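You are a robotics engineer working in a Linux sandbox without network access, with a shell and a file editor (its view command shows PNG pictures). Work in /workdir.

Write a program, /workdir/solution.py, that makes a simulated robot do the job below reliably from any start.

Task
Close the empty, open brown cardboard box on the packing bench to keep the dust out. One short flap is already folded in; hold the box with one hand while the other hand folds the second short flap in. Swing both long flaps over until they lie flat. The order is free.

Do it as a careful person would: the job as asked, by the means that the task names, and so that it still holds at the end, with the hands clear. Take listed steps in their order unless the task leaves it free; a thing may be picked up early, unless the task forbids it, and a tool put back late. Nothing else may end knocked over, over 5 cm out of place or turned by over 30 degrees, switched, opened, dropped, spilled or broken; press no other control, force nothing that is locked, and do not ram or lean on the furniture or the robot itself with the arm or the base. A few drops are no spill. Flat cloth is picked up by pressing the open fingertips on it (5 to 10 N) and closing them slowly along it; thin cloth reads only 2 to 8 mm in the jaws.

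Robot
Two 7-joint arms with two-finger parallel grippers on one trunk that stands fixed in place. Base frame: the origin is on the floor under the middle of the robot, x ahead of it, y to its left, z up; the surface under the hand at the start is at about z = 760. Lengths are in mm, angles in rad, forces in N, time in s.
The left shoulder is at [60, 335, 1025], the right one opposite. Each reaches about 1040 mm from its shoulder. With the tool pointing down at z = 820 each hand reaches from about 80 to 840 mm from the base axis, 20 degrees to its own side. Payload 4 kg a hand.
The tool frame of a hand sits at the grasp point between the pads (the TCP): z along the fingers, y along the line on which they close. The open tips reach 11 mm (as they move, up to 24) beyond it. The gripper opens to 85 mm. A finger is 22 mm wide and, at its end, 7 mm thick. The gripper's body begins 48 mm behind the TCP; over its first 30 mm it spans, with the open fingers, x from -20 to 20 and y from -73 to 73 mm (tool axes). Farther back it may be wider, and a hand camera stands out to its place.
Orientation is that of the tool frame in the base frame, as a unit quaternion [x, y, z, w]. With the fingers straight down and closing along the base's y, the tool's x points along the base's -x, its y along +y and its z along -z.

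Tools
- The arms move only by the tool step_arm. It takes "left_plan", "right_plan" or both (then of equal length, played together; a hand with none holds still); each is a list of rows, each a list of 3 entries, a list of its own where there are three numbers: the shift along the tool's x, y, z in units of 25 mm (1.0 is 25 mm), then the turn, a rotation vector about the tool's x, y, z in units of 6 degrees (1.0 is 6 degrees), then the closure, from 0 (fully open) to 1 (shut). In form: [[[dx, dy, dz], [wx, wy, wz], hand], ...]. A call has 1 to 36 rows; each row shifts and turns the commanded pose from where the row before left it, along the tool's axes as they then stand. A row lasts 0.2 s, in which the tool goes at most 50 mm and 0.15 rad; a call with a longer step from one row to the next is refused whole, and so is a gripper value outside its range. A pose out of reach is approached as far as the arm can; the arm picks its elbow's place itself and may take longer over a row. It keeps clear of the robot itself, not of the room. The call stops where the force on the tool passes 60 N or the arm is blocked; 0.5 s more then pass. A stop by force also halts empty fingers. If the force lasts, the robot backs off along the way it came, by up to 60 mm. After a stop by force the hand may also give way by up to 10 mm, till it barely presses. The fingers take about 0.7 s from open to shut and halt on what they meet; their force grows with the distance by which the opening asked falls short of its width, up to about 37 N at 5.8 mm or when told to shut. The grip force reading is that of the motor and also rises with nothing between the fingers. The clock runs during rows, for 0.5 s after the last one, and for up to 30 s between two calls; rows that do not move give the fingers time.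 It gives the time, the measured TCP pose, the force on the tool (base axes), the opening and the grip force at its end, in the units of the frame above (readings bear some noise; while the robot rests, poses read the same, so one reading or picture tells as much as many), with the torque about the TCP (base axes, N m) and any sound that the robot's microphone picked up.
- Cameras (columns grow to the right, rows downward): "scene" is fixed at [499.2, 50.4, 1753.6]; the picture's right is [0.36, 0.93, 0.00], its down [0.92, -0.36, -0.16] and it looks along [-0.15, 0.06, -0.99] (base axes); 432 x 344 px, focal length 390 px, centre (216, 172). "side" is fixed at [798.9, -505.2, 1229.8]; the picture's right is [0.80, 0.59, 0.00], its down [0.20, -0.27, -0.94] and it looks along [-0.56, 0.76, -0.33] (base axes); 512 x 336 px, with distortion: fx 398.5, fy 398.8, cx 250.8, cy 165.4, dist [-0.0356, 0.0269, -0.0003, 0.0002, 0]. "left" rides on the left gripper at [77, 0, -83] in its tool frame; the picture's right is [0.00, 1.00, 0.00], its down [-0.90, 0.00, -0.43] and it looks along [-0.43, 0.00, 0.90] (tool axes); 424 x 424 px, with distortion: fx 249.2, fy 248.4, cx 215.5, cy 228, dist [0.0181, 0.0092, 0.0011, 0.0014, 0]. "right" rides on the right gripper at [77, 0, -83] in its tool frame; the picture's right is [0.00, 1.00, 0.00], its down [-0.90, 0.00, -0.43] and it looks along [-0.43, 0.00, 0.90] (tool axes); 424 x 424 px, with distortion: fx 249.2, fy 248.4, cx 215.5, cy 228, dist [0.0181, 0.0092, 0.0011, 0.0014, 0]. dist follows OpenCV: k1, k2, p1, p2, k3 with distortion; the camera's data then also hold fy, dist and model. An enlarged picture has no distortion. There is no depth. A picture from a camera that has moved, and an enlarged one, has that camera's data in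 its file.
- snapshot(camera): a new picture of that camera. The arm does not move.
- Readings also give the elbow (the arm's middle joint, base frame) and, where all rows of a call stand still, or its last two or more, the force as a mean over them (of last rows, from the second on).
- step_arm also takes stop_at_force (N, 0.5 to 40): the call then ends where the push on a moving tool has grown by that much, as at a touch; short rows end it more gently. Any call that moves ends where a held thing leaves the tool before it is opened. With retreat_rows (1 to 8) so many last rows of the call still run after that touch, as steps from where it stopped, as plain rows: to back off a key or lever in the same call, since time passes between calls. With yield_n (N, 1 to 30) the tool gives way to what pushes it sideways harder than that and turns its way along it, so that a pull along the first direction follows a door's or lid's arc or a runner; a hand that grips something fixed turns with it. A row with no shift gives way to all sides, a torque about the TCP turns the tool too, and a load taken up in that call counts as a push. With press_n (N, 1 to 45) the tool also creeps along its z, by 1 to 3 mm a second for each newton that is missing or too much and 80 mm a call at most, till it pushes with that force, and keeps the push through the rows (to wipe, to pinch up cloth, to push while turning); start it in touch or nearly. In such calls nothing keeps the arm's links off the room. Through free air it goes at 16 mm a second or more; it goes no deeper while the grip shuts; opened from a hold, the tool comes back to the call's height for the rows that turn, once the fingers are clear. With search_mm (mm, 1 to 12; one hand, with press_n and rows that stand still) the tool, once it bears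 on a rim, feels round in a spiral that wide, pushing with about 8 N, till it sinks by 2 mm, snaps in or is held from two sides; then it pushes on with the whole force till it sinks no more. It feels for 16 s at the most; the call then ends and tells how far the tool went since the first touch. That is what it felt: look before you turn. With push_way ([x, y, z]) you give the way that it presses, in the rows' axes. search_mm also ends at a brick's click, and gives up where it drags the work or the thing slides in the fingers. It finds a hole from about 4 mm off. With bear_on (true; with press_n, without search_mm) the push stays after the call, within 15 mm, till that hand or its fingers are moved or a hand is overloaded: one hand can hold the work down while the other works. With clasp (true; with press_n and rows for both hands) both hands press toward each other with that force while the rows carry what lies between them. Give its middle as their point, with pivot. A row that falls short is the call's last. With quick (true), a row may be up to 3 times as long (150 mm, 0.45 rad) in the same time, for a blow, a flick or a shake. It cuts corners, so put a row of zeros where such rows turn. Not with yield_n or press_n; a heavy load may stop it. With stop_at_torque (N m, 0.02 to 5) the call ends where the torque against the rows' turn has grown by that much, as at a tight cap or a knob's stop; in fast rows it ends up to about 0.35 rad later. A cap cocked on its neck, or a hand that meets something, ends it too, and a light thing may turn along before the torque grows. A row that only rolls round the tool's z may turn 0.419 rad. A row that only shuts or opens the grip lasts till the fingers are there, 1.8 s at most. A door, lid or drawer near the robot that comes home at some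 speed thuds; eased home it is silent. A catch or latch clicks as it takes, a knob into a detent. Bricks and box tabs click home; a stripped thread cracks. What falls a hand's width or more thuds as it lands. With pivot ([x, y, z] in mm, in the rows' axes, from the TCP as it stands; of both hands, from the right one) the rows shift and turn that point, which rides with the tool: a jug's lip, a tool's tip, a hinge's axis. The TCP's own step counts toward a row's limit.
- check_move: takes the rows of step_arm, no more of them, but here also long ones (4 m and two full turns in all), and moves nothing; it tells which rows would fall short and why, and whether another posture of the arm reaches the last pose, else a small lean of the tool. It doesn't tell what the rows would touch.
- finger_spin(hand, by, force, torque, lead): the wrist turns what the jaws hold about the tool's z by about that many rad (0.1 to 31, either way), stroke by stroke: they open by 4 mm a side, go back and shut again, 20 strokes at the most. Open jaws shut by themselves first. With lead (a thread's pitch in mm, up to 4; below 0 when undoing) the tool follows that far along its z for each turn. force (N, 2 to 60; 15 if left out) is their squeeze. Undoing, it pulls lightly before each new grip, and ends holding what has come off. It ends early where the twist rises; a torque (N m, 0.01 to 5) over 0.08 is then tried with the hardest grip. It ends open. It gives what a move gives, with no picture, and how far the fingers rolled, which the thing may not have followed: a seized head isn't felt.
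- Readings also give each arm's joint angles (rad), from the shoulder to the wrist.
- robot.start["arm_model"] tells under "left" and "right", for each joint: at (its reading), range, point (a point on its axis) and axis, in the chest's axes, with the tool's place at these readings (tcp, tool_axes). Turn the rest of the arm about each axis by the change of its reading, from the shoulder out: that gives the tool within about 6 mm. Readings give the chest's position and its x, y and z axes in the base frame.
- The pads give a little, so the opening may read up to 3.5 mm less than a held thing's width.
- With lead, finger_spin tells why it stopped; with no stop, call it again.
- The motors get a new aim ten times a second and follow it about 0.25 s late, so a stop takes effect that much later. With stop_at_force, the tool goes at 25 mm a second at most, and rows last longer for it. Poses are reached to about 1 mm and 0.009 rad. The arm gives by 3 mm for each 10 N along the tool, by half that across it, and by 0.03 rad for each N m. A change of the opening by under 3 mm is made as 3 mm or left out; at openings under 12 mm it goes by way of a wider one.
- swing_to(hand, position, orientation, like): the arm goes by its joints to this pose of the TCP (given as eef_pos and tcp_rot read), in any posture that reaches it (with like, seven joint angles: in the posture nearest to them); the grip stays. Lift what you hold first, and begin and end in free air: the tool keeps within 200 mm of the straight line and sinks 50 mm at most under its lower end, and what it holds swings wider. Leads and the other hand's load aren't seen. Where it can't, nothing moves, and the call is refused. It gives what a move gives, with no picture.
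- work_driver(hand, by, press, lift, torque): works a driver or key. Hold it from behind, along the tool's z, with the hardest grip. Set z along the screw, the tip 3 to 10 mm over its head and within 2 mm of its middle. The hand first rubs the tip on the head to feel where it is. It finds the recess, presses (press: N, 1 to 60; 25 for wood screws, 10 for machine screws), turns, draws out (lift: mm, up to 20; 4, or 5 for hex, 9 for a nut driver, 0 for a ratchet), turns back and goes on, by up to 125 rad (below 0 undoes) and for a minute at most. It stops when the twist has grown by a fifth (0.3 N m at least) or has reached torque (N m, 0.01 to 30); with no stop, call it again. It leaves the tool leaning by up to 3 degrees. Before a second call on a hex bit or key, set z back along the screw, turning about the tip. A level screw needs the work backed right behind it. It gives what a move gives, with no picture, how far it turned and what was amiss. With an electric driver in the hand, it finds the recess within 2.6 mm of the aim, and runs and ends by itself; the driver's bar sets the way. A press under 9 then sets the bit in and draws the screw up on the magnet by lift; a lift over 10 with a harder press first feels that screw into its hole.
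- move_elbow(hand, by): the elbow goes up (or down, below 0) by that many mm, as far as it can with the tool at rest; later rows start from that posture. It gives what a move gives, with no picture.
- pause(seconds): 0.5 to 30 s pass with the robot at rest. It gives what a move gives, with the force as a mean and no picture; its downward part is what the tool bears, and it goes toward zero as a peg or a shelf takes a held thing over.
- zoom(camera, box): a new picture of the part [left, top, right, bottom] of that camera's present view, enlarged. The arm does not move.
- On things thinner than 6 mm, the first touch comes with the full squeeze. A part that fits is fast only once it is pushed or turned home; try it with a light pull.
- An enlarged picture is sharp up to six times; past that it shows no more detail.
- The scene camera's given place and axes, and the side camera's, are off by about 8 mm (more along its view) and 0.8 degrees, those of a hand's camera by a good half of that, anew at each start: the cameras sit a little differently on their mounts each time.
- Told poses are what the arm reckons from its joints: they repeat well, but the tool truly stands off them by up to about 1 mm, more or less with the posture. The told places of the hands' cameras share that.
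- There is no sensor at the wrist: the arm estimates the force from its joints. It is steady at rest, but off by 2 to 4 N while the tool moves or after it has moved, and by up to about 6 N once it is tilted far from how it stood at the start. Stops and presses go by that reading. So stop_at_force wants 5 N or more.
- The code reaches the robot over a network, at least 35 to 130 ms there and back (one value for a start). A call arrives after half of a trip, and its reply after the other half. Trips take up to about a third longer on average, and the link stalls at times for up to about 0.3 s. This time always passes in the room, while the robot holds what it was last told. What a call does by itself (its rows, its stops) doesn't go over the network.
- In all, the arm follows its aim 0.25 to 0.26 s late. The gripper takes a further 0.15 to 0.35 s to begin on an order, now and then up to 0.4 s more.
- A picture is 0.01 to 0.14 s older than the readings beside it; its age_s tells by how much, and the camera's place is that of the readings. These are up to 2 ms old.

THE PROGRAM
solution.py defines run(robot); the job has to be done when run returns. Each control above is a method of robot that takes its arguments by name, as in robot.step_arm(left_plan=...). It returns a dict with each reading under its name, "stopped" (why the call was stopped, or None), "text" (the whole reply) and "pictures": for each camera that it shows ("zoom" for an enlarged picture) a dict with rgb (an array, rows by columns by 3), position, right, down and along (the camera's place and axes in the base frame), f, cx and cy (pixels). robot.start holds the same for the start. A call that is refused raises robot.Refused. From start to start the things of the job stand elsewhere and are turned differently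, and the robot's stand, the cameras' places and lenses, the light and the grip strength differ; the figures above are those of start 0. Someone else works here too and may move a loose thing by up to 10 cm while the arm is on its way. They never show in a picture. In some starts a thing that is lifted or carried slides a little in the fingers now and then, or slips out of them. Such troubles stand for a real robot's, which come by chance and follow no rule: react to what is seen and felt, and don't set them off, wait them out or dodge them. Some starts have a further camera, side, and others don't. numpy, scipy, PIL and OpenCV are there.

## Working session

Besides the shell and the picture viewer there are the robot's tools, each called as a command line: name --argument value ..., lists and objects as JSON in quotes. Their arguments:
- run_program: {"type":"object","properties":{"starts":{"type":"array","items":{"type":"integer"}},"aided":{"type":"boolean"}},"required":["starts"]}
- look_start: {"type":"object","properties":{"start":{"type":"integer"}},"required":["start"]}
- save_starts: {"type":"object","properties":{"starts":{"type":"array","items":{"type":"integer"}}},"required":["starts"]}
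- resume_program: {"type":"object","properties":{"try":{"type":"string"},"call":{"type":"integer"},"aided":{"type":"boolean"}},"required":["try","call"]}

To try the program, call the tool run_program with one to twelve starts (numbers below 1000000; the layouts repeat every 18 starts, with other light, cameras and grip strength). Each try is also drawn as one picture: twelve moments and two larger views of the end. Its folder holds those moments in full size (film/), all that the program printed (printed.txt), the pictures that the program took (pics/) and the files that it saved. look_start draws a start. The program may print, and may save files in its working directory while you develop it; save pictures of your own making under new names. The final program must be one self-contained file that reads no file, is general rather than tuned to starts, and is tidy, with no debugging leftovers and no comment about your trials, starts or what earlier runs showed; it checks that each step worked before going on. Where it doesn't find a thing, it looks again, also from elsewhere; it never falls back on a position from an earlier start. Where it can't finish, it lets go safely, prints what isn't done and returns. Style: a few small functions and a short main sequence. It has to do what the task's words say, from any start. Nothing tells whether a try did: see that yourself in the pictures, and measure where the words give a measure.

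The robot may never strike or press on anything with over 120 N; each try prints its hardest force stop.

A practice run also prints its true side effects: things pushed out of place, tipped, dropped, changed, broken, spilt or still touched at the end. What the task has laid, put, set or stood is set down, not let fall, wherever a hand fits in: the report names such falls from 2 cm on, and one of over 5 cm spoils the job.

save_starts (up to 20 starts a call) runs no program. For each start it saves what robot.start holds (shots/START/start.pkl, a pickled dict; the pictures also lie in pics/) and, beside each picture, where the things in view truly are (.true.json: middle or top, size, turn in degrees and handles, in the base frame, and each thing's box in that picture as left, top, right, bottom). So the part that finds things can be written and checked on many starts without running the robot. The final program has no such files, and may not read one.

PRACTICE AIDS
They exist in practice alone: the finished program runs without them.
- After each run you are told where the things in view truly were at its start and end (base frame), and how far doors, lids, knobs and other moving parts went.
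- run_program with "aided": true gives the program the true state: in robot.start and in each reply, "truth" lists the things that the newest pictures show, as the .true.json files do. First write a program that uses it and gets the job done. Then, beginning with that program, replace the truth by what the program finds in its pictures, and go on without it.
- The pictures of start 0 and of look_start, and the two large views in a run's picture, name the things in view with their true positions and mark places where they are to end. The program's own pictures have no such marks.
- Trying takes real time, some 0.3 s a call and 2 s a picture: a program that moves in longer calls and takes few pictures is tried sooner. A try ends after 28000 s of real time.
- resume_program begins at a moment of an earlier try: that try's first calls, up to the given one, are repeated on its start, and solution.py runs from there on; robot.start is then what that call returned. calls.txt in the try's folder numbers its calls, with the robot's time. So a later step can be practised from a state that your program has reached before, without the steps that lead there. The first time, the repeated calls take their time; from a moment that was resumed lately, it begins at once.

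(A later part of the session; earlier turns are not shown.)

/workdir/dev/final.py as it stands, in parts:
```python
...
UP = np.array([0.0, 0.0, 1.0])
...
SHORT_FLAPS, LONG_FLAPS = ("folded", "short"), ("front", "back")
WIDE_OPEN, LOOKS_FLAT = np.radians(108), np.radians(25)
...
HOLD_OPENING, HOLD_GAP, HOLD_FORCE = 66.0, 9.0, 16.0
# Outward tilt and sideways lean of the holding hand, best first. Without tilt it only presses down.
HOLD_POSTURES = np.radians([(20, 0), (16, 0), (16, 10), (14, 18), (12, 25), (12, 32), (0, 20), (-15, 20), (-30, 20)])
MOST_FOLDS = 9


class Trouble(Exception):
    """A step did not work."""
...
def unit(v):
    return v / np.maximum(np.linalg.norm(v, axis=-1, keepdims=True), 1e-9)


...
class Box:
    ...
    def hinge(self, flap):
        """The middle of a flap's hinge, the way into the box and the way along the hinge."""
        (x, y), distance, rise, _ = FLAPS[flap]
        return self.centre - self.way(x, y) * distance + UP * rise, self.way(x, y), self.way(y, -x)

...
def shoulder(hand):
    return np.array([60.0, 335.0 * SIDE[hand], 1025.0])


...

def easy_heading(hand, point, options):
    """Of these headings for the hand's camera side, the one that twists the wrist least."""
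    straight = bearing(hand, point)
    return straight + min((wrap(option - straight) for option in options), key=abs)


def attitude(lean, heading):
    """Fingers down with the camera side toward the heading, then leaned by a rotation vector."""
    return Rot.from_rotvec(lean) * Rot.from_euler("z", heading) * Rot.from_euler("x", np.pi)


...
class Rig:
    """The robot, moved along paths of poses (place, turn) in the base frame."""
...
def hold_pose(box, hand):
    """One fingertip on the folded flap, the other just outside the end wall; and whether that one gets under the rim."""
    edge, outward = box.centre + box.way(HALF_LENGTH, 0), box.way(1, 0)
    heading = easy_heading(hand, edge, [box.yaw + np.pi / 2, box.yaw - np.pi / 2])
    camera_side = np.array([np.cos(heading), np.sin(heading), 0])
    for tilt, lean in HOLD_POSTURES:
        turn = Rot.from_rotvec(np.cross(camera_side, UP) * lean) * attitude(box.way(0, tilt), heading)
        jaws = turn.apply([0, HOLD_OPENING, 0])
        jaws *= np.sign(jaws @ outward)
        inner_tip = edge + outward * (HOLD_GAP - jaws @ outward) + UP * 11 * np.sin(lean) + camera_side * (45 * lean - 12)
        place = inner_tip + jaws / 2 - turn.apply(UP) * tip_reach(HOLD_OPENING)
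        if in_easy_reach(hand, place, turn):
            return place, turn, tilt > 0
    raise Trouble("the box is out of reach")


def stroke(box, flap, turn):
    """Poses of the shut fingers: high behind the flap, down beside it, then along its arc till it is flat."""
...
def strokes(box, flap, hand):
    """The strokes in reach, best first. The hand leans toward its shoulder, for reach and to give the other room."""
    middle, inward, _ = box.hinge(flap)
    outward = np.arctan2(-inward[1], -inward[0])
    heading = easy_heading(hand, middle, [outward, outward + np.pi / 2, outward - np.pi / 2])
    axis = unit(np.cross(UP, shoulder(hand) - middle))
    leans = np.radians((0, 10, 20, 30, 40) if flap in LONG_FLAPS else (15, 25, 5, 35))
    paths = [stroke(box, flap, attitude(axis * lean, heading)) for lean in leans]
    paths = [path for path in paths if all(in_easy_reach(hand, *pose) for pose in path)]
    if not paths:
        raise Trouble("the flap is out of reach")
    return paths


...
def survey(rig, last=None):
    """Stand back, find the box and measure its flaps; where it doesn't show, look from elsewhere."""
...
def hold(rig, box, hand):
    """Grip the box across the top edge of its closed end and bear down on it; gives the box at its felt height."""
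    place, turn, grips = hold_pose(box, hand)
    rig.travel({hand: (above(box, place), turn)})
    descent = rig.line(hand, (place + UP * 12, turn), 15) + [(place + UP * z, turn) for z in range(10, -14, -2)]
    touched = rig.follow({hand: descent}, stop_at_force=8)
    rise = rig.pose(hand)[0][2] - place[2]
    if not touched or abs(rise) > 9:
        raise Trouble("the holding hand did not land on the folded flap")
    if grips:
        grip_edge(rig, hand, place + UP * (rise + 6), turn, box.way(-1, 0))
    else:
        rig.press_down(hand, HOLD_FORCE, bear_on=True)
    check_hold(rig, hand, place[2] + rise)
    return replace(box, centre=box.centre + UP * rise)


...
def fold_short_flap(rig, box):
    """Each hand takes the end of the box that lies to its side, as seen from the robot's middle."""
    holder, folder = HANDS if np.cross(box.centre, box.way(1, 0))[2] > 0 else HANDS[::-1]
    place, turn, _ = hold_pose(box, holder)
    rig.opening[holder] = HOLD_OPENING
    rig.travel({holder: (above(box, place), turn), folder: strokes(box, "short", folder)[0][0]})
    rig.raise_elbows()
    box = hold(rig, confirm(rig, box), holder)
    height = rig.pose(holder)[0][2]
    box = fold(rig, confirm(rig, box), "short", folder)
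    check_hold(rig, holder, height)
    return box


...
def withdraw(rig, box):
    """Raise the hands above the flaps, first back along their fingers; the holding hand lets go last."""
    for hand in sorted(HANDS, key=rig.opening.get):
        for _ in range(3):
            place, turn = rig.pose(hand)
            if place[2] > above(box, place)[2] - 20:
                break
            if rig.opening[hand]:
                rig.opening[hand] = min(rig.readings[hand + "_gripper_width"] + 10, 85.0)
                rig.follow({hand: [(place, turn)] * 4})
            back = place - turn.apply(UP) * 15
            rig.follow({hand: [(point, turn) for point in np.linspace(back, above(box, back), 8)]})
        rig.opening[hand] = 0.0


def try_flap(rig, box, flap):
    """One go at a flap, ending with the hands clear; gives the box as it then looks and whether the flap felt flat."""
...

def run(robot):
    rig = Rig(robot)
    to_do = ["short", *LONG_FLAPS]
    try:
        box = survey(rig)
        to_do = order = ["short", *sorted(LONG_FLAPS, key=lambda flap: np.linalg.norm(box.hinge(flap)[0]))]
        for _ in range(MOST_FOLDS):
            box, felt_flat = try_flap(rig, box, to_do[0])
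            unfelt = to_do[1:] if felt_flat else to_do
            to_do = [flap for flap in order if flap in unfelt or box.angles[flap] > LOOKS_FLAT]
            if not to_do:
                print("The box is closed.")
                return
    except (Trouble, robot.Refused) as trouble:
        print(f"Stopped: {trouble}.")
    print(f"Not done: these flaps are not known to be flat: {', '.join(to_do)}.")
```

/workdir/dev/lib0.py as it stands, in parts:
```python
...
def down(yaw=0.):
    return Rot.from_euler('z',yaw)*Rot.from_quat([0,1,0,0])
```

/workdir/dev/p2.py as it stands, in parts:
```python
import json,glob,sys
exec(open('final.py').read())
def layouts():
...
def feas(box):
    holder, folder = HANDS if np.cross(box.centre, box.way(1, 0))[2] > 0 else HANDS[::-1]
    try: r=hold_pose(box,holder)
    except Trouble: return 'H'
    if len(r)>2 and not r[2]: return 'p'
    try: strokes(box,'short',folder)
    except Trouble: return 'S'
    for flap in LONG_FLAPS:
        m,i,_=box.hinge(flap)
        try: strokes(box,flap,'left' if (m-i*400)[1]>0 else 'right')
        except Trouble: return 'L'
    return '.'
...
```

```bash
cd /workdir/dev; cp final.py final_v2.py; python3 - <<'EOF'
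s=open('final.py').read()
def rep(a,b):
    global s
    assert s.count(a)==1,(s.count(a),a)
    s=s.replace(a,b)
rep('''# Outward tilt and sideways lean of the holding hand, best first. Without tilt it only presses down.
HOLD_POSTURES = np.radians([(20, 0), (16, 0), (16, 10), (14, 18), (12, 25), (12, 32), (0, 20), (-15, 20), (-30, 20)])
MOST_FOLDS = 9
''','''# Outward tilt and sideways lean of the holding hand, best first.
HOLD_POSTURES = np.radians([(20, 0), (16, 0), (16, 10), (14, 18), (12, 25), (12, 32)])
GOES_PER_FLAP = 4
''')
rep('''    """One fingertip on the folded flap, the other just outside the end wall; and whether that one gets under the rim."""
''','''    """Place, turn and opening: one fingertip on the folded flap, the other just outside the end wall.

    Where that is beyond the arm's reach, the shut fingertips only press on the flap.
    """
''')
rep('''            return place, turn, tilt > 0
    raise Trouble("the box is out of reach")
''','''            return place, turn, HOLD_OPENING
    place, turn = stroke(box, "folded", attitude(toward_shoulder(hand, edge) * np.radians(25), heading))[-1]
    return place + outward * 35, turn, 0.0
''')
rep('''def easy_heading(hand, point, options):''','''def toward_shoulder(hand, point):
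    """The axis about which a hand at this point leans toward its shoulder."""
    return unit(np.cross(UP, shoulder(hand) - point))


def easy_heading(hand, point, options):''')
rep('''    axis = unit(np.cross(UP, shoulder(hand) - middle))
''','')
rep('''attitude(axis * lean, heading)) for lean in leans]''','''attitude(toward_shoulder(hand, middle) * lean, heading)) for lean in leans]''')
rep('''    place, turn, grips = hold_pose(box, hand)
''','''    place, turn, rig.opening[hand] = hold_pose(box, hand)
''')
rep('''    if grips:
''','''    if rig.opening[hand]:
''')
rep('''    place, turn, _ = hold_pose(box, holder)
    rig.opening[holder] = HOLD_OPENING
''','''    place, turn, rig.opening[holder] = hold_pose(box, holder)
''')
a=s.index('def run(robot):')
s=s[:a]+'''def run(robot):
    rig = Rig(robot)
    to_do, goes = ["short", *LONG_FLAPS], []
    try:
        box = survey(rig)
        to_do = order = ["short", *sorted(LONG_FLAPS, key=lambda flap: np.linalg.norm(box.hinge(flap)[0]))]
        while to_do and goes.count(to_do[0]) < GOES_PER_FLAP:
            goes.append(to_do[0])
            box, felt_flat = try_flap(rig, box, to_do[0])
            unfelt = to_do[1:] if felt_flat else to_do
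            to_do = [flap for flap in order if flap in unfelt or box.angles[flap] > LOOKS_FLAT]
    except (Trouble, robot.Refused) as trouble:
        print(f"Stopped: {trouble}.")
    print(f"Not done: these flaps are not known to be flat: {', '.join(to_do)}." if to_do else "The box is closed.")
'''
open('final.py','w').write(s)
EOF
cat > faults2.py <<'EOF'

# ======== dev: force the press-only hold ========
HOLD_POSTURES = HOLD_POSTURES[:0]
EOF
cat final.py trace.py faults2.py > ../solution.py; python3 -c "import ast;ast.parse(open('../solution.py').read())"; sed -i "s/if len(r)>2 and not r\[2\]: return 'p'/if not r[2]: return 'p' if in_easy_reach(holder,*r[:2]) else 'H'/" p2.py; python3 p2.py
```

```text
 0 [486.  44.] yaw  -103 .  ............  ............  ............
 1 [525. 129.] yaw   -85 .  ............  ............  ............
 2 [502.  -6.] yaw    13 .  ............  ............  p..........p
 3 [537. -83.] yaw    33 .  ............  ............  ............
 4 [459. 106.] yaw   116 .  ............  ............  ............
 5 [ 487. -124.] yaw   -31 .  ............  ............  ............
 6 [414. -44.] yaw  -118 .  ............  ............  ............
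 7 [479.  91.] yaw   -88 .  ............  ............  ............
 8 [521. -77.] yaw  -122 .  ............  ............  ............
 9 [449. 146.] yaw    49 .  ............  ............  ............
10 [461.  63.] yaw    71 .  ............  ............  ............
11 [ 507. -169.] yaw    85 .  ............  ............  ............
12 [481.  13.] yaw   -78 .  ............  ............  ............
13 [416. 144.] yaw     6 .  ............  ppp.........  pppp.......p
14 [ 527. -131.] yaw   -85 .  ............  ............  ............
15 [ 586. -136.] yaw    47 .  ............  ............  ...........H
16 [ 609. -178.] yaw   -48 .  ............  ............  L.........LL
17 [538.  22.] yaw    -8 .  ............  ppp........p  pppp.......p
```

run_program --starts '[17,20,31,33]' --aided true

```text
start 17: the program ran to its end; ended at 89 s after 56 calls; force stops 0; side effects: none; picture: runs/010_start17/film.png
truly, at the start (base frame, mm): master carton middle [538.0, 22.0, 823.0], turned -8.0 degrees; left flap of the master carton middle [403.0, 41.0, 924.0], turned to 108.0 degrees (shut 0.0, open 108.0); front flap of the master carton middle [524.0, -73.0, 927.0], turned to 108.0 degrees (shut 0.0, open 108.0); back flap of the master carton middle [552.0, 117.0, 927.0], turned to 108.0 degrees (shut 0.0, open 108.0); right flap of the master carton middle [620.0, 10.0, 885.0], turned to -0.0 degrees (shut 0.0, open 108.0)
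truly, at the end (base frame, mm): master carton middle [538.0, 22.0, 823.0], turned -8.0 degrees; left flap of the master carton middle [456.0, 34.0, 885.0], turned to -0.0 degrees (shut 0.0, open 108.0); front flap of the master carton middle [531.0, -20.0, 888.0], turned to -0.0 degrees (shut 0.0, open 108.0); back flap of the master carton middle [544.0, 64.0, 888.0], turned to -0.0 degrees (shut 0.0, open 108.0); right flap of the master carton middle [619.0, 10.0, 885.0], turned to -0.0 degrees (shut 0.0, open 108.0)
truly, parts that move: left flap of the master carton turns from 0 (shut) to 108 (open) degrees: 108 at the start, -0 to 108 on the way, -0 at the end; front flap of the master carton turns from 0 (shut) to 108 (open) degrees: 108 at the start, -0 to 108.1 on the way, -0 at the end; back flap of the master carton turns from 0 (shut) to 108 (open) degrees: 108 at the start, -0 to 108.1 on the way, -0 at the end; right flap of the master carton turns from 0 (shut) to 108 (open) degrees: -0 at the start, -0 to -0 on the way, -0 at the end; right dust flap turns from 0 (shut) to 90 (open) degrees: 90 at the start, 90 to 90 on the way, 90 at the end; carton lid turns from 0 (shut) to 90 (open) degrees: 90 at the start, 90 to 90 on the way, 90 at the end; left dust flap turns from 0 (shut) to 90 (open) degrees: 90 at the start, 90 to 90 on the way, 90 at the end; right dust flap turns from 0 (shut) to 90 (open) degrees: 90 at the start, 90 to 90 on the way, 90 at the end
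The box is closed.

start 20: the program ran to its end; ended at 91 s after 56 calls; force stops 0; side effects: none; picture: runs/010_start20/film.png
truly, at the start (base frame, mm): master carton middle [502.0, -6.0, 823.0], turned 13.0 degrees; left flap of the master carton middle [369.0, -36.0, 924.0], turned to 108.0 degrees (shut 0.0, open 108.0); front flap of the master carton middle [523.0, -100.0, 927.0], turned to 108.0 degrees (shut 0.0, open 108.0); back flap of the master carton middle [481.0, 88.0, 927.0], turned to 108.0 degrees (shut 0.0, open 108.0); right flap of the master carton middle [582.0, 12.0, 885.0], turned to -0.0 degrees (shut 0.0, open 108.0); right dust flap middle [771.0, -232.0, 894.0], turned to 90.0 degrees (shut 0.0, open 90.0); tuck flap middle [803.0, -288.0, 952.0], turned to 12.0 degrees (shut 90.0, open 0.0); carton lid middle [805.0, -288.0, 911.0], turned to 90.0 degrees (shut 0.0, open 90.0); left dust flap middle [773.0, -344.0, 894.0], turned to 90.0 degrees (shut 0.0, open 90.0)
truly, at the end (base frame, mm): master carton middle [504.0, -7.0, 823.0], turned 13.0 degrees; left flap of the master carton middle [423.0, -25.0, 885.0], turned to -0.0 degrees (shut 0.0, open 108.0); front flap of the master carton middle [513.0, -49.0, 888.0], turned to -0.0 degrees (shut 0.0, open 108.0); back flap of the master carton middle [494.0, 34.0, 888.0], turned to -0.0 degrees (shut 0.0, open 108.0); right flap of the master carton middle [584.0, 11.0, 885.0], turned to -0.0 degrees (shut 0.0, open 108.0)
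truly, parts that move: left flap of the master carton turns from 0 (shut) to 108 (open) degrees: 108 at the start, -0 to 108 on the way, -0 at the end; front flap of the master carton turns from 0 (shut) to 108 (open) degrees: 108 at the start, -0 to 108.1 on the way, -0 at the end; back flap of the master carton turns from 0 (shut) to 108 (open) degrees: 108 at the start, -0 to 108.1 on the way, -0 at the end; right flap of the master carton turns from 0 (shut) to 108 (open) degrees: -0 at the start, -0 to -0 on the way, -0 at the end; right dust flap turns from 0 (shut) to 90 (open) degrees: 90 at the start, 90 to 90 on the way, 90 at the end; tuck flap turns from 90 (shut) to 0 (open) degrees: 12 at the start, 12 to 12 on the way, 12 at the end; carton lid turns from 0 (shut) to 90 (open) degrees: 90 at the start, 90 to 90 on the way, 90 at the end; left dust flap turns from 0 (shut) to 90 (open) degrees: 90 at the start, 90 to 90 on the way, 90 at the end
The box is closed.

start 31: the program ran to its end; ended at 91 s after 56 calls; force stops 0; side effects: none; picture: runs/010_start31/film.png
truly, at the start (base frame, mm): master carton middle [416.0, 144.0, 823.0], turned 6.0 degrees; left flap of the master carton middle [281.0, 130.0, 924.0], turned to 108.0 degrees (shut 0.0, open 108.0); front flap of the master carton middle [426.0, 48.0, 927.0], turned to 108.0 degrees (shut 0.0, open 108.0); back flap of the master carton middle [406.0, 240.0, 927.0], turned to 108.0 degrees (shut 0.0, open 108.0); right flap of the master carton middle [498.0, 152.0, 885.0], turned to -0.0 degrees (shut 0.0, open 108.0); scrap of tape middle [608.0, 523.0, 760.0], turned -65.0 degrees
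truly, at the end (base frame, mm): master carton middle [416.0, 144.0, 823.0], turned 6.0 degrees; left flap of the master carton middle [334.0, 136.0, 885.0], turned to -0.0 degrees (shut 0.0, open 108.0); front flap of the master carton middle [420.0, 102.0, 888.0], turned to -0.0 degrees (shut 0.0, open 108.0); back flap of the master carton middle [412.0, 187.0, 888.0], turned to -0.0 degrees (shut 0.0, open 108.0); right flap of the master carton middle [498.0, 153.0, 885.0], turned to -0.0 degrees (shut 0.0, open 108.0)
truly, parts that move: left flap of the master carton turns from 0 (shut) to 108 (open) degrees: 108 at the start, -0 to 108 on the way, -0 at the end; front flap of the master carton turns from 0 (shut) to 108 (open) degrees: 108 at the start, -0 to 108.1 on the way, -0 at the end; back flap of the master carton turns from 0 (shut) to 108 (open) degrees: 108 at the start, -0 to 108.1 on the way, -0 at the end; right flap of the master carton turns from 0 (shut) to 108 (open) degrees: -0 at the start, -0 to -0 on the way, -0 at the end; tuck flap turns from 90 (shut) to 0 (open) degrees: 12 at the start, 12 to 12 on the way, 12 at the end; right dust flap turns from 0 (shut) to 90 (open) degrees: 90 at the start, 90 to 90 on the way, 90 at the end; right dust flap turns from 0 (shut) to 90 (open) degrees: 90 at the start, 90 to 90 on the way, 90 at the end; right dust flap turns from 0 (shut) to 90 (open) degrees: 90 at the start, 90 to 90 on the way, 90 at the end
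The box is closed.

start 33: the program ran to its end; ended at 89 s after 55 calls; force stops 0; side effects: none; picture: runs/010_start33/film.png
truly, at the start (base frame, mm): master carton middle [586.0, -136.0, 823.0], turned 47.0 degrees; left flap of the master carton middle [493.0, -236.0, 924.0], turned to 108.0 degrees (shut 0.0, open 108.0); front flap of the master carton middle [656.0, -202.0, 927.0], turned to 108.0 degrees (shut 0.0, open 108.0); back flap of the master carton middle [516.0, -70.0, 927.0], turned to 108.0 degrees (shut 0.0, open 108.0); right flap of the master carton middle [642.0, -76.0, 885.0], turned to -0.0 degrees (shut 0.0, open 108.0); volume knob middle [754.0, -467.0, 850.0], turned to 60.0 degrees (shut 0.0, open 120.0); right dust flap middle [821.0, -282.0, 894.0], turned to 90.0 degrees (shut 0.0, open 90.0); tuck flap middle [853.0, -338.0, 952.0], turned to 12.0 degrees (shut 90.0, open 0.0); left dust flap middle [823.0, -394.0, 894.0], turned to 90.0 degrees (shut 0.0, open 90.0); power key middle [757.0, -494.0, 846.0], slid to -0.0 (shut 0.0, open 2.0); carton lid middle [855.0, -338.0, 911.0], turned to 90.0 degrees (shut 0.0, open 90.0)
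truly, at the end (base frame, mm): master carton middle [587.0, -136.0, 823.0], turned 47.0 degrees; left flap of the master carton middle [530.0, -196.0, 885.0], turned to -0.0 degrees (shut 0.0, open 108.0); front flap of the master carton middle [618.0, -166.0, 888.0], turned to -0.0 degrees (shut 0.0, open 108.0); back flap of the master carton middle [556.0, -107.0, 888.0], turned to -0.0 degrees (shut 0.0, open 108.0); right flap of the master carton middle [644.0, -76.0, 885.0], turned to -0.0 degrees (shut 0.0, open 108.0)
truly, parts that move: left flap of the master carton turns from 0 (shut) to 108 (open) degrees: 108 at the start, -0 to 108 on the way, -0 at the end; front flap of the master carton turns from 0 (shut) to 108 (open) degrees: 108 at the start, -0 to 108.1 on the way, -0 at the end; back flap of the master carton turns from 0 (shut) to 108 (open) degrees: 108 at the start, -0 to 108.1 on the way, -0 at the end; right flap of the master carton turns from 0 (shut) to 108 (open) degrees: -0 at the start, -0 to -0 on the way, -0 at the end; volume knob turns from 0 (shut) to 120 (open) degrees: 60 at the start, 60 to 60 on the way, 60 at the end; right dust flap turns from 0 (shut) to 90 (open) degrees: 90 at the start, 90 to 90 on the way, 90 at the end; tuck flap turns from 90 (shut) to 0 (open) degrees: 12 at the start, 12 to 12 on the way, 12 at the end; left dust flap turns from 0 (shut) to 90 (open) degrees: 90 at the start, 90 to 90 on the way, 90 at the end
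The box is closed.
```

```bash
cd /workdir; for s in 17 20 31 33; do echo == $s; grep -E "press_n|can_follow" runs/010_start$s/log.txt | cut -c1-250 | head -6; done
```

```text
== 17
25.1 ([538.0, 22.0], -8.0, [-0.0, 108.0, 108.0, 108.0]) {'press_n': 16.0, 'bear_on': True} {'right': 1.1} ('l', [352.4, 45.3, 1013.9], [0.4, 0.2, -1.8], 0.0, 35.2) ('r', [633.4, 25.1, 910.9], [-4.5, -3.6, 16.3], 0.0, 35.4) 
# can_follow left False 12
# can_follow left True 13
38.3 ([539.0, 22.0], -8.0, [-0.0, -0.0, 108.0, 108.0]) {'press_n': 10} {'left': 10.2} ('l', [467.0, 16.4, 910.6], [-4.2, 2.4, 10.5], 0.0, 35.4) ('r', [633.8, 25.3, 910.9], [-3.0, -2.0, 15.8], 0.0, 35.1) 
# can_follow right True 12
63.3 ([538.0, 22.0], -8.0, [-0.0, -0.0, -0.0, 108.1]) {'press_n': 10} {'right': 7.8} ('l', [452.2, 245.5, 1208.4], [-1.9, -0.4, -2.5], 0.0, 35.4) ('r', [532.4, -6.7, 913.6], [-2.8, -0.9, 10.3], 0.0, 33.7) 
== 20
25.5 ([502.0, -6.0], 13.0, [-0.0, 108.0, 108.0, 108.0]) {'press_n': 16.0, 'bear_on': True} {'left': 1.1} ('l', [606.4, 0.7, 911.3], [-2.0, 3.2, 15.8], 0.0, 16.8) ('r', [326.4, -42.6, 1012.7], [0.7, 0.0, 0.9], 0.0, 17.1) 
# can_follow right False 12
# can_follow right True 13
38.8 ([504.0, -7.0], 13.0, [-0.0, -0.0, 108.1, 108.1]) {'press_n': 10} {'right': 10.0} ('l', [607.7, -0.2, 911.3], [-0.3, 2.4, 16.1], 0.0, 17.0) ('r', [438.9, -5.5, 910.9], [-0.3, -1.1, 9.8], 0.0, 16.8) 
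# can_follow left True 12
63.7 ([504.0, -7.0], 13.0, [-0.0, -0.0, 108.1, -0.0]) {'press_n': 10} {'left': 6.8} ('l', [503.0, 24.1, 914.0], [0.5, 2.9, 10.1], 0.0, 11.4) ('r', [424.7, -228.5, 1209.0], [1.6, 0.6, -0.3], 0.0, 16.8) 
== 31
24.6 ([416.0, 144.0], 6.0, [-0.0, 108.0, 108.0, 108.0]) {'press_n': 16.0, 'bear_on': True} {'right': 1.0} ('l', [229.3, 116.2, 1014.4], [-0.3, -0.8, 0.8], 0.0, 26.3) ('r', [511.6, 168.6, 911.8], [-3.6, -4.6, 15.8], 0.0, 25.2) 
# can_follow left False 12
# can_follow left True 13
38.0 ([417.0, 145.0], 6.0, [-0.0, -0.0, 108.1, 108.1]) {'press_n': 10} {'left': 9.0} ('l', [351.4, 118.6, 911.9], [-2.2, -1.1, 8.8], 0.0, 26.0) ('r', [511.9, 169.1, 911.8], [-2.6, -3.4, 15.1], 0.0, 24.8) 
# can_follow right True 12
62.8 ([416.0, 144.0], 6.0, [-0.0, -0.0, -0.0, 108.1]) {'press_n': 10} {'right': 7.5} ('l', [332.6, 365.7, 1209.0], [-1.4, -1.0, 0.4], 0.0, 26.4) ('r', [416.8, 112.9, 914.2], [-0.3, -1.3, 9.8], 0.0, 24.2) 
== 33
24.9 ([586.0, -136.0], 47.0, [-0.0, 108.0, 108.0, 108.0]) {'press_n': 16.0, 'bear_on': True} {'left': 0.5} ('l', [664.6, -77.1, 912.3], [-6.1, 4.6, 15.0], 0.0, 20.9) ('r', [459.3, -273.6, 1013.1], [-1.1, -0.4, -2.7], 0.0, 24.6) 
# can_follow right True 12
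37.8 ([587.0, -136.0], 47.0, [-0.0, -0.0, 108.0, 108.0]) {'press_n': 10} {'right': 9.4} ('l', [665.1, -77.3, 912.2], [-6.0, 4.5, 15.6], 0.0, 21.3) ('r', [546.4, -194.5, 911.1], [-3.7, -0.5, 10.2], 0.0, 24.6) 
# can_follow left True 12
61.8 ([587.0, -136.0], 47.0, [-0.0, -0.0, 108.1, -0.0]) {'press_n': 10} {'left': 10.6} ('l', [568.5, -121.2, 913.1], [-3.1, 3.3, 9.9], 0.0, 25.0) ('r', [473.2, -359.0, 1206.5], [-1.7, 1.2, -1.7], 0.0, 25.0) 
# can_follow right True 12
```

View /workdir/runs/010_start17/film.png

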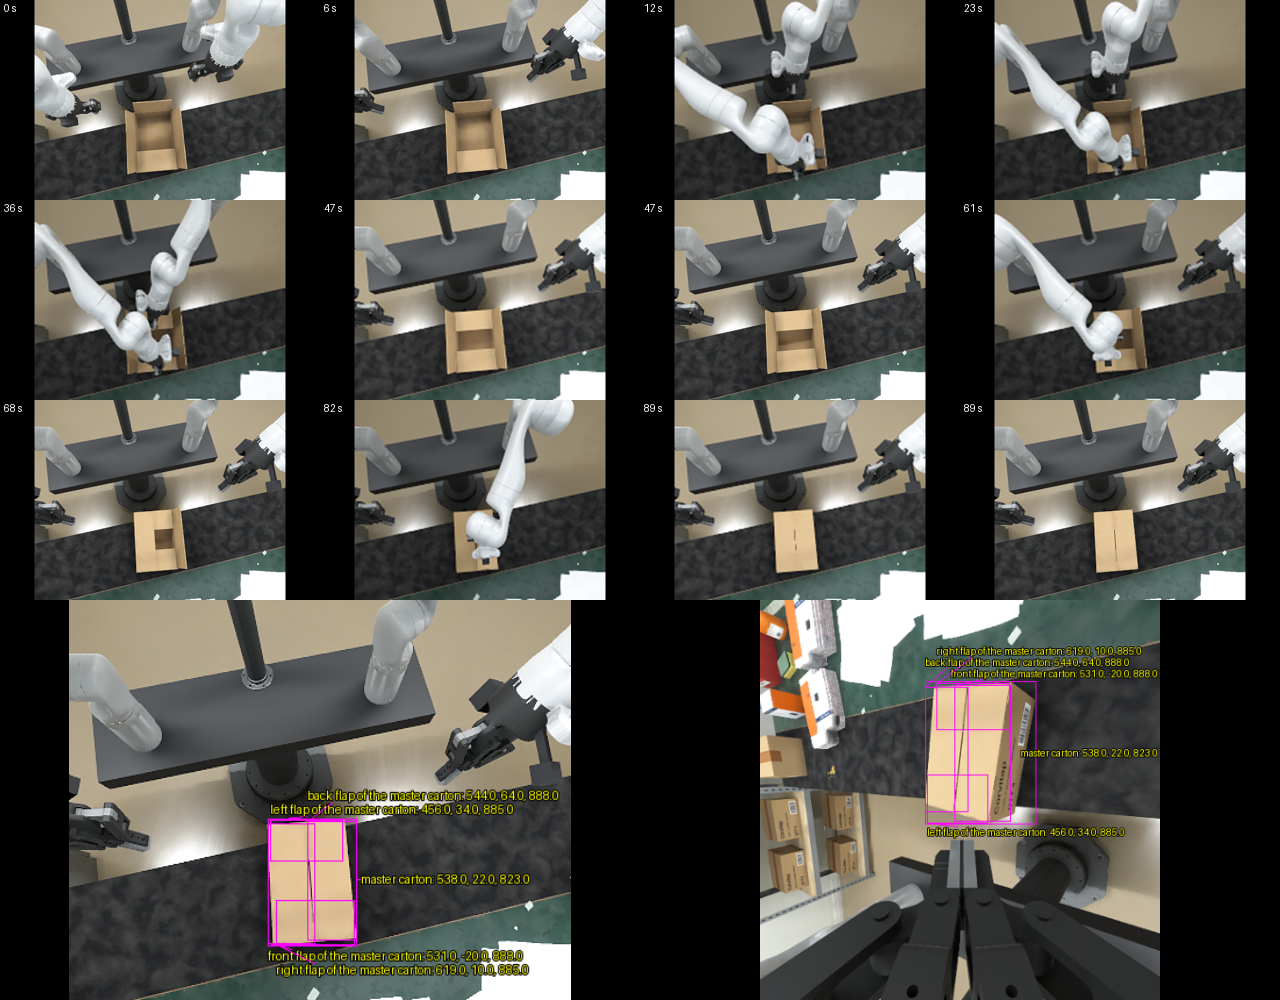

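```bash
cd /workdir; python3 - <<'EOF'
s=open('dev/final.py').read()
a='''    """Grip the box across the top edge of its closed end and bear down on it; gives the box at its felt height."""'''
b='''    """Take hold of the box at its closed end and bear down on it; gives the box at its felt height."""'''
assert s.count(a)==1
open('dev/final.py','w').write(s.replace(a,b))
EOF
cp dev/final.py solution.py; python3 -m pyflakes solution.py 2>&1 | head; python3 -c "import solution"; wc -l solution.py; grep -nE "open\(|truth|pickle|print" solution.py; md5sum solution.py; sed -n '/^# -* planning/,$p' solution.py
```

```text
python3.13: No module named pyflakes
566 solution.py
547:        print(f"The {flap} flap: {trouble}.")
565:        print(f"Stopped: {trouble}.")
566:    print(f"Not done: these flaps are not known to be flat: {', '.join(to_do)}." if to_do else "The box is closed.")
68ef54c54943d3193e628e1d211cfca9  solution.py
# ---------------------------------------------------------------- planning

def watch_pose(hand, target):
    """High on the hand's own side, with the target in the part of the picture that the fingers leave free."""
    eye = np.array([min(target[0] - 30, 520), target[1] + SIDE[hand] * 280, target[2] + 405])
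    ahead = unit(target - eye)
    forward = unit(np.array([1.0, 0, 0]) - ahead * ahead[0])
    turn = Rot.from_matrix(np.column_stack([forward, np.cross(ahead, forward), ahead])) * Rot.from_euler("y", 0.19)
    return eye - turn.apply(HAND_CAMERA), turn


def hold_pose(box, hand):
    """Place, turn and opening: one fingertip on the folded flap, the other just outside the end wall.

    Where that is beyond the arm's reach, the shut fingertips only press on the flap.
    """
    edge, outward = box.centre + box.way(HALF_LENGTH, 0), box.way(1, 0)
    heading = easy_heading(hand, edge, [box.yaw + np.pi / 2, box.yaw - np.pi / 2])
    camera_side = np.array([np.cos(heading), np.sin(heading), 0])
    for tilt, lean in HOLD_POSTURES:
        turn = Rot.from_rotvec(np.cross(camera_side, UP) * lean) * attitude(box.way(0, tilt), heading)
        jaws = turn.apply([0, HOLD_OPENING, 0])
        jaws *= np.sign(jaws @ outward)
        inner_tip = edge + outward * (HOLD_GAP - jaws @ outward) + UP * 11 * np.sin(lean) + camera_side * (45 * lean - 12)
        place = inner_tip + jaws / 2 - turn.apply(UP) * tip_reach(HOLD_OPENING)
        if in_easy_reach(hand, place, turn):
            return place, turn, HOLD_OPENING
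    place, turn = stroke(box, "folded", attitude(toward_shoulder(hand, edge) * np.radians(25), heading))[-1]
    return place + outward * 35, turn, 0.0


def stroke(box, flap, turn):
    """Poses of the shut fingers: high behind the flap, down beside it, then along its arc till it is flat."""
    middle, inward, along = box.hinge(flap)
    middle = middle + along * 45 * (along @ turn.apply(UP))
    tips = [middle - inward * 58 + UP * height for height in (105, 62)]
    for angle in np.radians([90, 78, 66, 54, 42, 30, 19, 9, 0]):
        outreach, face = inward * np.cos(angle) + UP * np.sin(angle), UP * np.cos(angle) - inward * np.sin(angle)
        corner = turn.apply(np.tanh(8 * turn.inv().apply(face)) * (11, 7, 0))
        tips.append(middle + outreach * 60 + face * CARD / 2 + corner)
    return [(tip - turn.apply(UP) * tip_reach(0), turn) for tip in tips]


def strokes(box, flap, hand):
    """The strokes in reach, best first. The hand leans toward its shoulder, for reach and to give the other room."""
    middle, inward, _ = box.hinge(flap)
    outward = np.arctan2(-inward[1], -inward[0])
    heading = easy_heading(hand, middle, [outward, outward + np.pi / 2, outward - np.pi / 2])
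    leans = np.radians((0, 10, 20, 30, 40) if flap in LONG_FLAPS else (15, 25, 5, 35))
    paths = [stroke(box, flap, attitude(toward_shoulder(hand, middle) * lean, heading)) for lean in leans]
    paths = [path for path in paths if all(in_easy_reach(hand, *pose) for pose in path)]
    if not paths:
        raise Trouble("the flap is out of reach")
    return paths


def above(box, place):
    return np.append(place[:2], box.centre[2] + CLEAR_HEIGHT)


# ---------------------------------------------------------------- steps

def survey(rig, last=None):
    """Stand back, find the box and measure its flaps; where it doesn't show, look from elsewhere."""
    targets = [np.array([x, y, BENCH_Z + HEIGHT]) for x, y in LOOKOUTS]
    expected = last or Box(targets[0], 0.0, {flap: 0.0 if flap == "folded" else WIDE_OPEN for flap in FLAPS})
    for target in ([last.centre] if last else []) + targets:
        rig.travel({hand: watch_pose(hand, target) for hand in HANDS})
        box, views = locate(expected, rig.views(), known=bool(last))
        box = measure_flaps(box, views)
        if plainly_seen(box, views) and box.angles["folded"] < LOOKS_FLAT:
            return box
    raise Trouble("the box is not to be seen")


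def confirm(rig, box):
    """Look again from where the hands are; the box has to be about where it was."""
    seen, views = locate(box, rig.views())
    if not plainly_seen(seen, views) or np.linalg.norm(seen.centre - box.centre) > 25 or np.cos(seen.yaw - box.yaw) < 0.99:
        raise Trouble("the box is not where it was")
    return seen


def hold(rig, box, hand):
    """Take hold of the box at its closed end and bear down on it; gives the box at its felt height."""
    place, turn, rig.opening[hand] = hold_pose(box, hand)
    rig.travel({hand: (above(box, place), turn)})
    descent = rig.line(hand, (place + UP * 12, turn), 15) + [(place + UP * z, turn) for z in range(10, -14, -2)]
    touched = rig.follow({hand: descent}, stop_at_force=8)
    rise = rig.pose(hand)[0][2] - place[2]
    if not touched or abs(rise) > 9:
        raise Trouble("the holding hand did not land on the folded flap")
    if rig.opening[hand]:
        grip_edge(rig, hand, place + UP * (rise + 6), turn, box.way(-1, 0))
    else:
        rig.press_down(hand, HOLD_FORCE, bear_on=True)
    check_hold(rig, hand, place[2] + rise)
    return replace(box, centre=box.centre + UP * rise)


def grip_edge(rig, hand, lifted, turn, inward):
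    """Bring the outer fingertip against the wall, bear down, and close the jaws in small steps till they bite."""
    rig.follow({hand: [(lifted, turn)] * 2})
    rig.follow({hand: [(lifted + inward * way, turn) for way in np.linspace(0, HOLD_GAP + 5, 6)]})
    rig.press_down(hand, HOLD_FORCE, bear_on=True)
    for enough in (13, 6, 6, 6, 6):
        rig.opening[hand] -= 3.6
        slipped = rig.press_down(hand, HOLD_FORCE, bear_on=True)
        if not slipped and rig.readings[hand + "_finger_force"] > enough:
            return
    raise Trouble("the jaws found no grip on the box")


def check_hold(rig, hand, height):
    if rig.push(hand) < HOLD_FORCE / 2 or abs(rig.pose(hand)[0][2] - height) > 10:
        raise Trouble("the box is not held")


def fold(rig, box, flap, hand):
    """Swing a flap over with the shut fingertips, press it down and feel that it lies flat."""
    for path in strokes(box, flap, hand):
        flat, turn = path[-1]
        if rig.can_follow(hand, rig.line(hand, path[0]) + path[1:] + [(above(box, flat), turn)]):
            break
    else:
        raise Trouble("the arm has no room for the stroke")
    rig.travel({hand: path[0]})
    for part in (path[1:2], path[2:-1]):
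        if rig.follow({hand: rig.line(hand, part[0], 14) + part[1:]}, stop_at_force=15):
            raise Trouble("something is in the fingers' way")
    rig.press_down(hand, 10)
    if rig.push(hand) < 6 or abs(rig.pose(hand)[0][2] - flat[2]) > 5:
        raise Trouble("the flap did not go flat")
    return box.with_flap(flap, 0.0)


def fold_short_flap(rig, box):
    """Each hand takes the end of the box that lies to its side, as seen from the robot's middle."""
    holder, folder = HANDS if np.cross(box.centre, box.way(1, 0))[2] > 0 else HANDS[::-1]
    place, turn, rig.opening[holder] = hold_pose(box, holder)
    rig.travel({holder: (above(box, place), turn), folder: strokes(box, "short", folder)[0][0]})
    rig.raise_elbows()
    box = hold(rig, confirm(rig, box), holder)
    height = rig.pose(holder)[0][2]
    box = fold(rig, confirm(rig, box), "short", folder)
    check_hold(rig, holder, height)
    return box


def fold_long_flap(rig, box, flap):
    middle, inward, _ = box.hinge(flap)
    behind_flap = middle - inward * 400
    hand = "left" if behind_flap[1] > 0 else "right"
    rig.travel({hand: strokes(box, flap, hand)[0][0]})
    return fold(rig, confirm(rig, box), flap, hand)


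def withdraw(rig, box):
    """Raise the hands above the flaps, first back along their fingers; the holding hand lets go last."""
    for hand in sorted(HANDS, key=rig.opening.get):
        for _ in range(3):
            place, turn = rig.pose(hand)
            if place[2] > above(box, place)[2] - 20:
                break
            if rig.opening[hand]:
                rig.opening[hand] = min(rig.readings[hand + "_gripper_width"] + 10, 85.0)
                rig.follow({hand: [(place, turn)] * 4})
            back = place - turn.apply(UP) * 15
            rig.follow({hand: [(point, turn) for point in np.linspace(back, above(box, back), 8)]})
        rig.opening[hand] = 0.0


def try_flap(rig, box, flap):
    """One go at a flap, ending with the hands clear; gives the box as it then looks and whether the flap felt flat."""
    try:
        box = fold_short_flap(rig, box) if flap == "short" else fold_long_flap(rig, box, flap)
        felt_flat = True
    except (Trouble, rig.robot.Refused) as trouble:
        print(f"The {flap} flap: {trouble}.")
        felt_flat = False
    withdraw(rig, box)
    return survey(rig, box), felt_flat


def run(robot):
    rig = Rig(robot)
    to_do, goes = ["short", *LONG_FLAPS], []
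    try:
        box = survey(rig)
        to_do = order = ["short", *sorted(LONG_FLAPS, key=lambda flap: np.linalg.norm(box.hinge(flap)[0]))]
        while to_do and goes.count(to_do[0]) < GOES_PER_FLAP:
            goes.append(to_do[0])
            box, felt_flat = try_flap(rig, box, to_do[0])
            unfelt = to_do[1:] if felt_flat else to_do
            to_do = [flap for flap in order if flap in unfelt or box.angles[flap] > LOOKS_FLAT]
    except (Trouble, robot.Refused) as trouble:
        print(f"Stopped: {trouble}.")
    print(f"Not done: these flaps are not known to be flat: {', '.join(to_do)}." if to_do else "The box is closed.")
```

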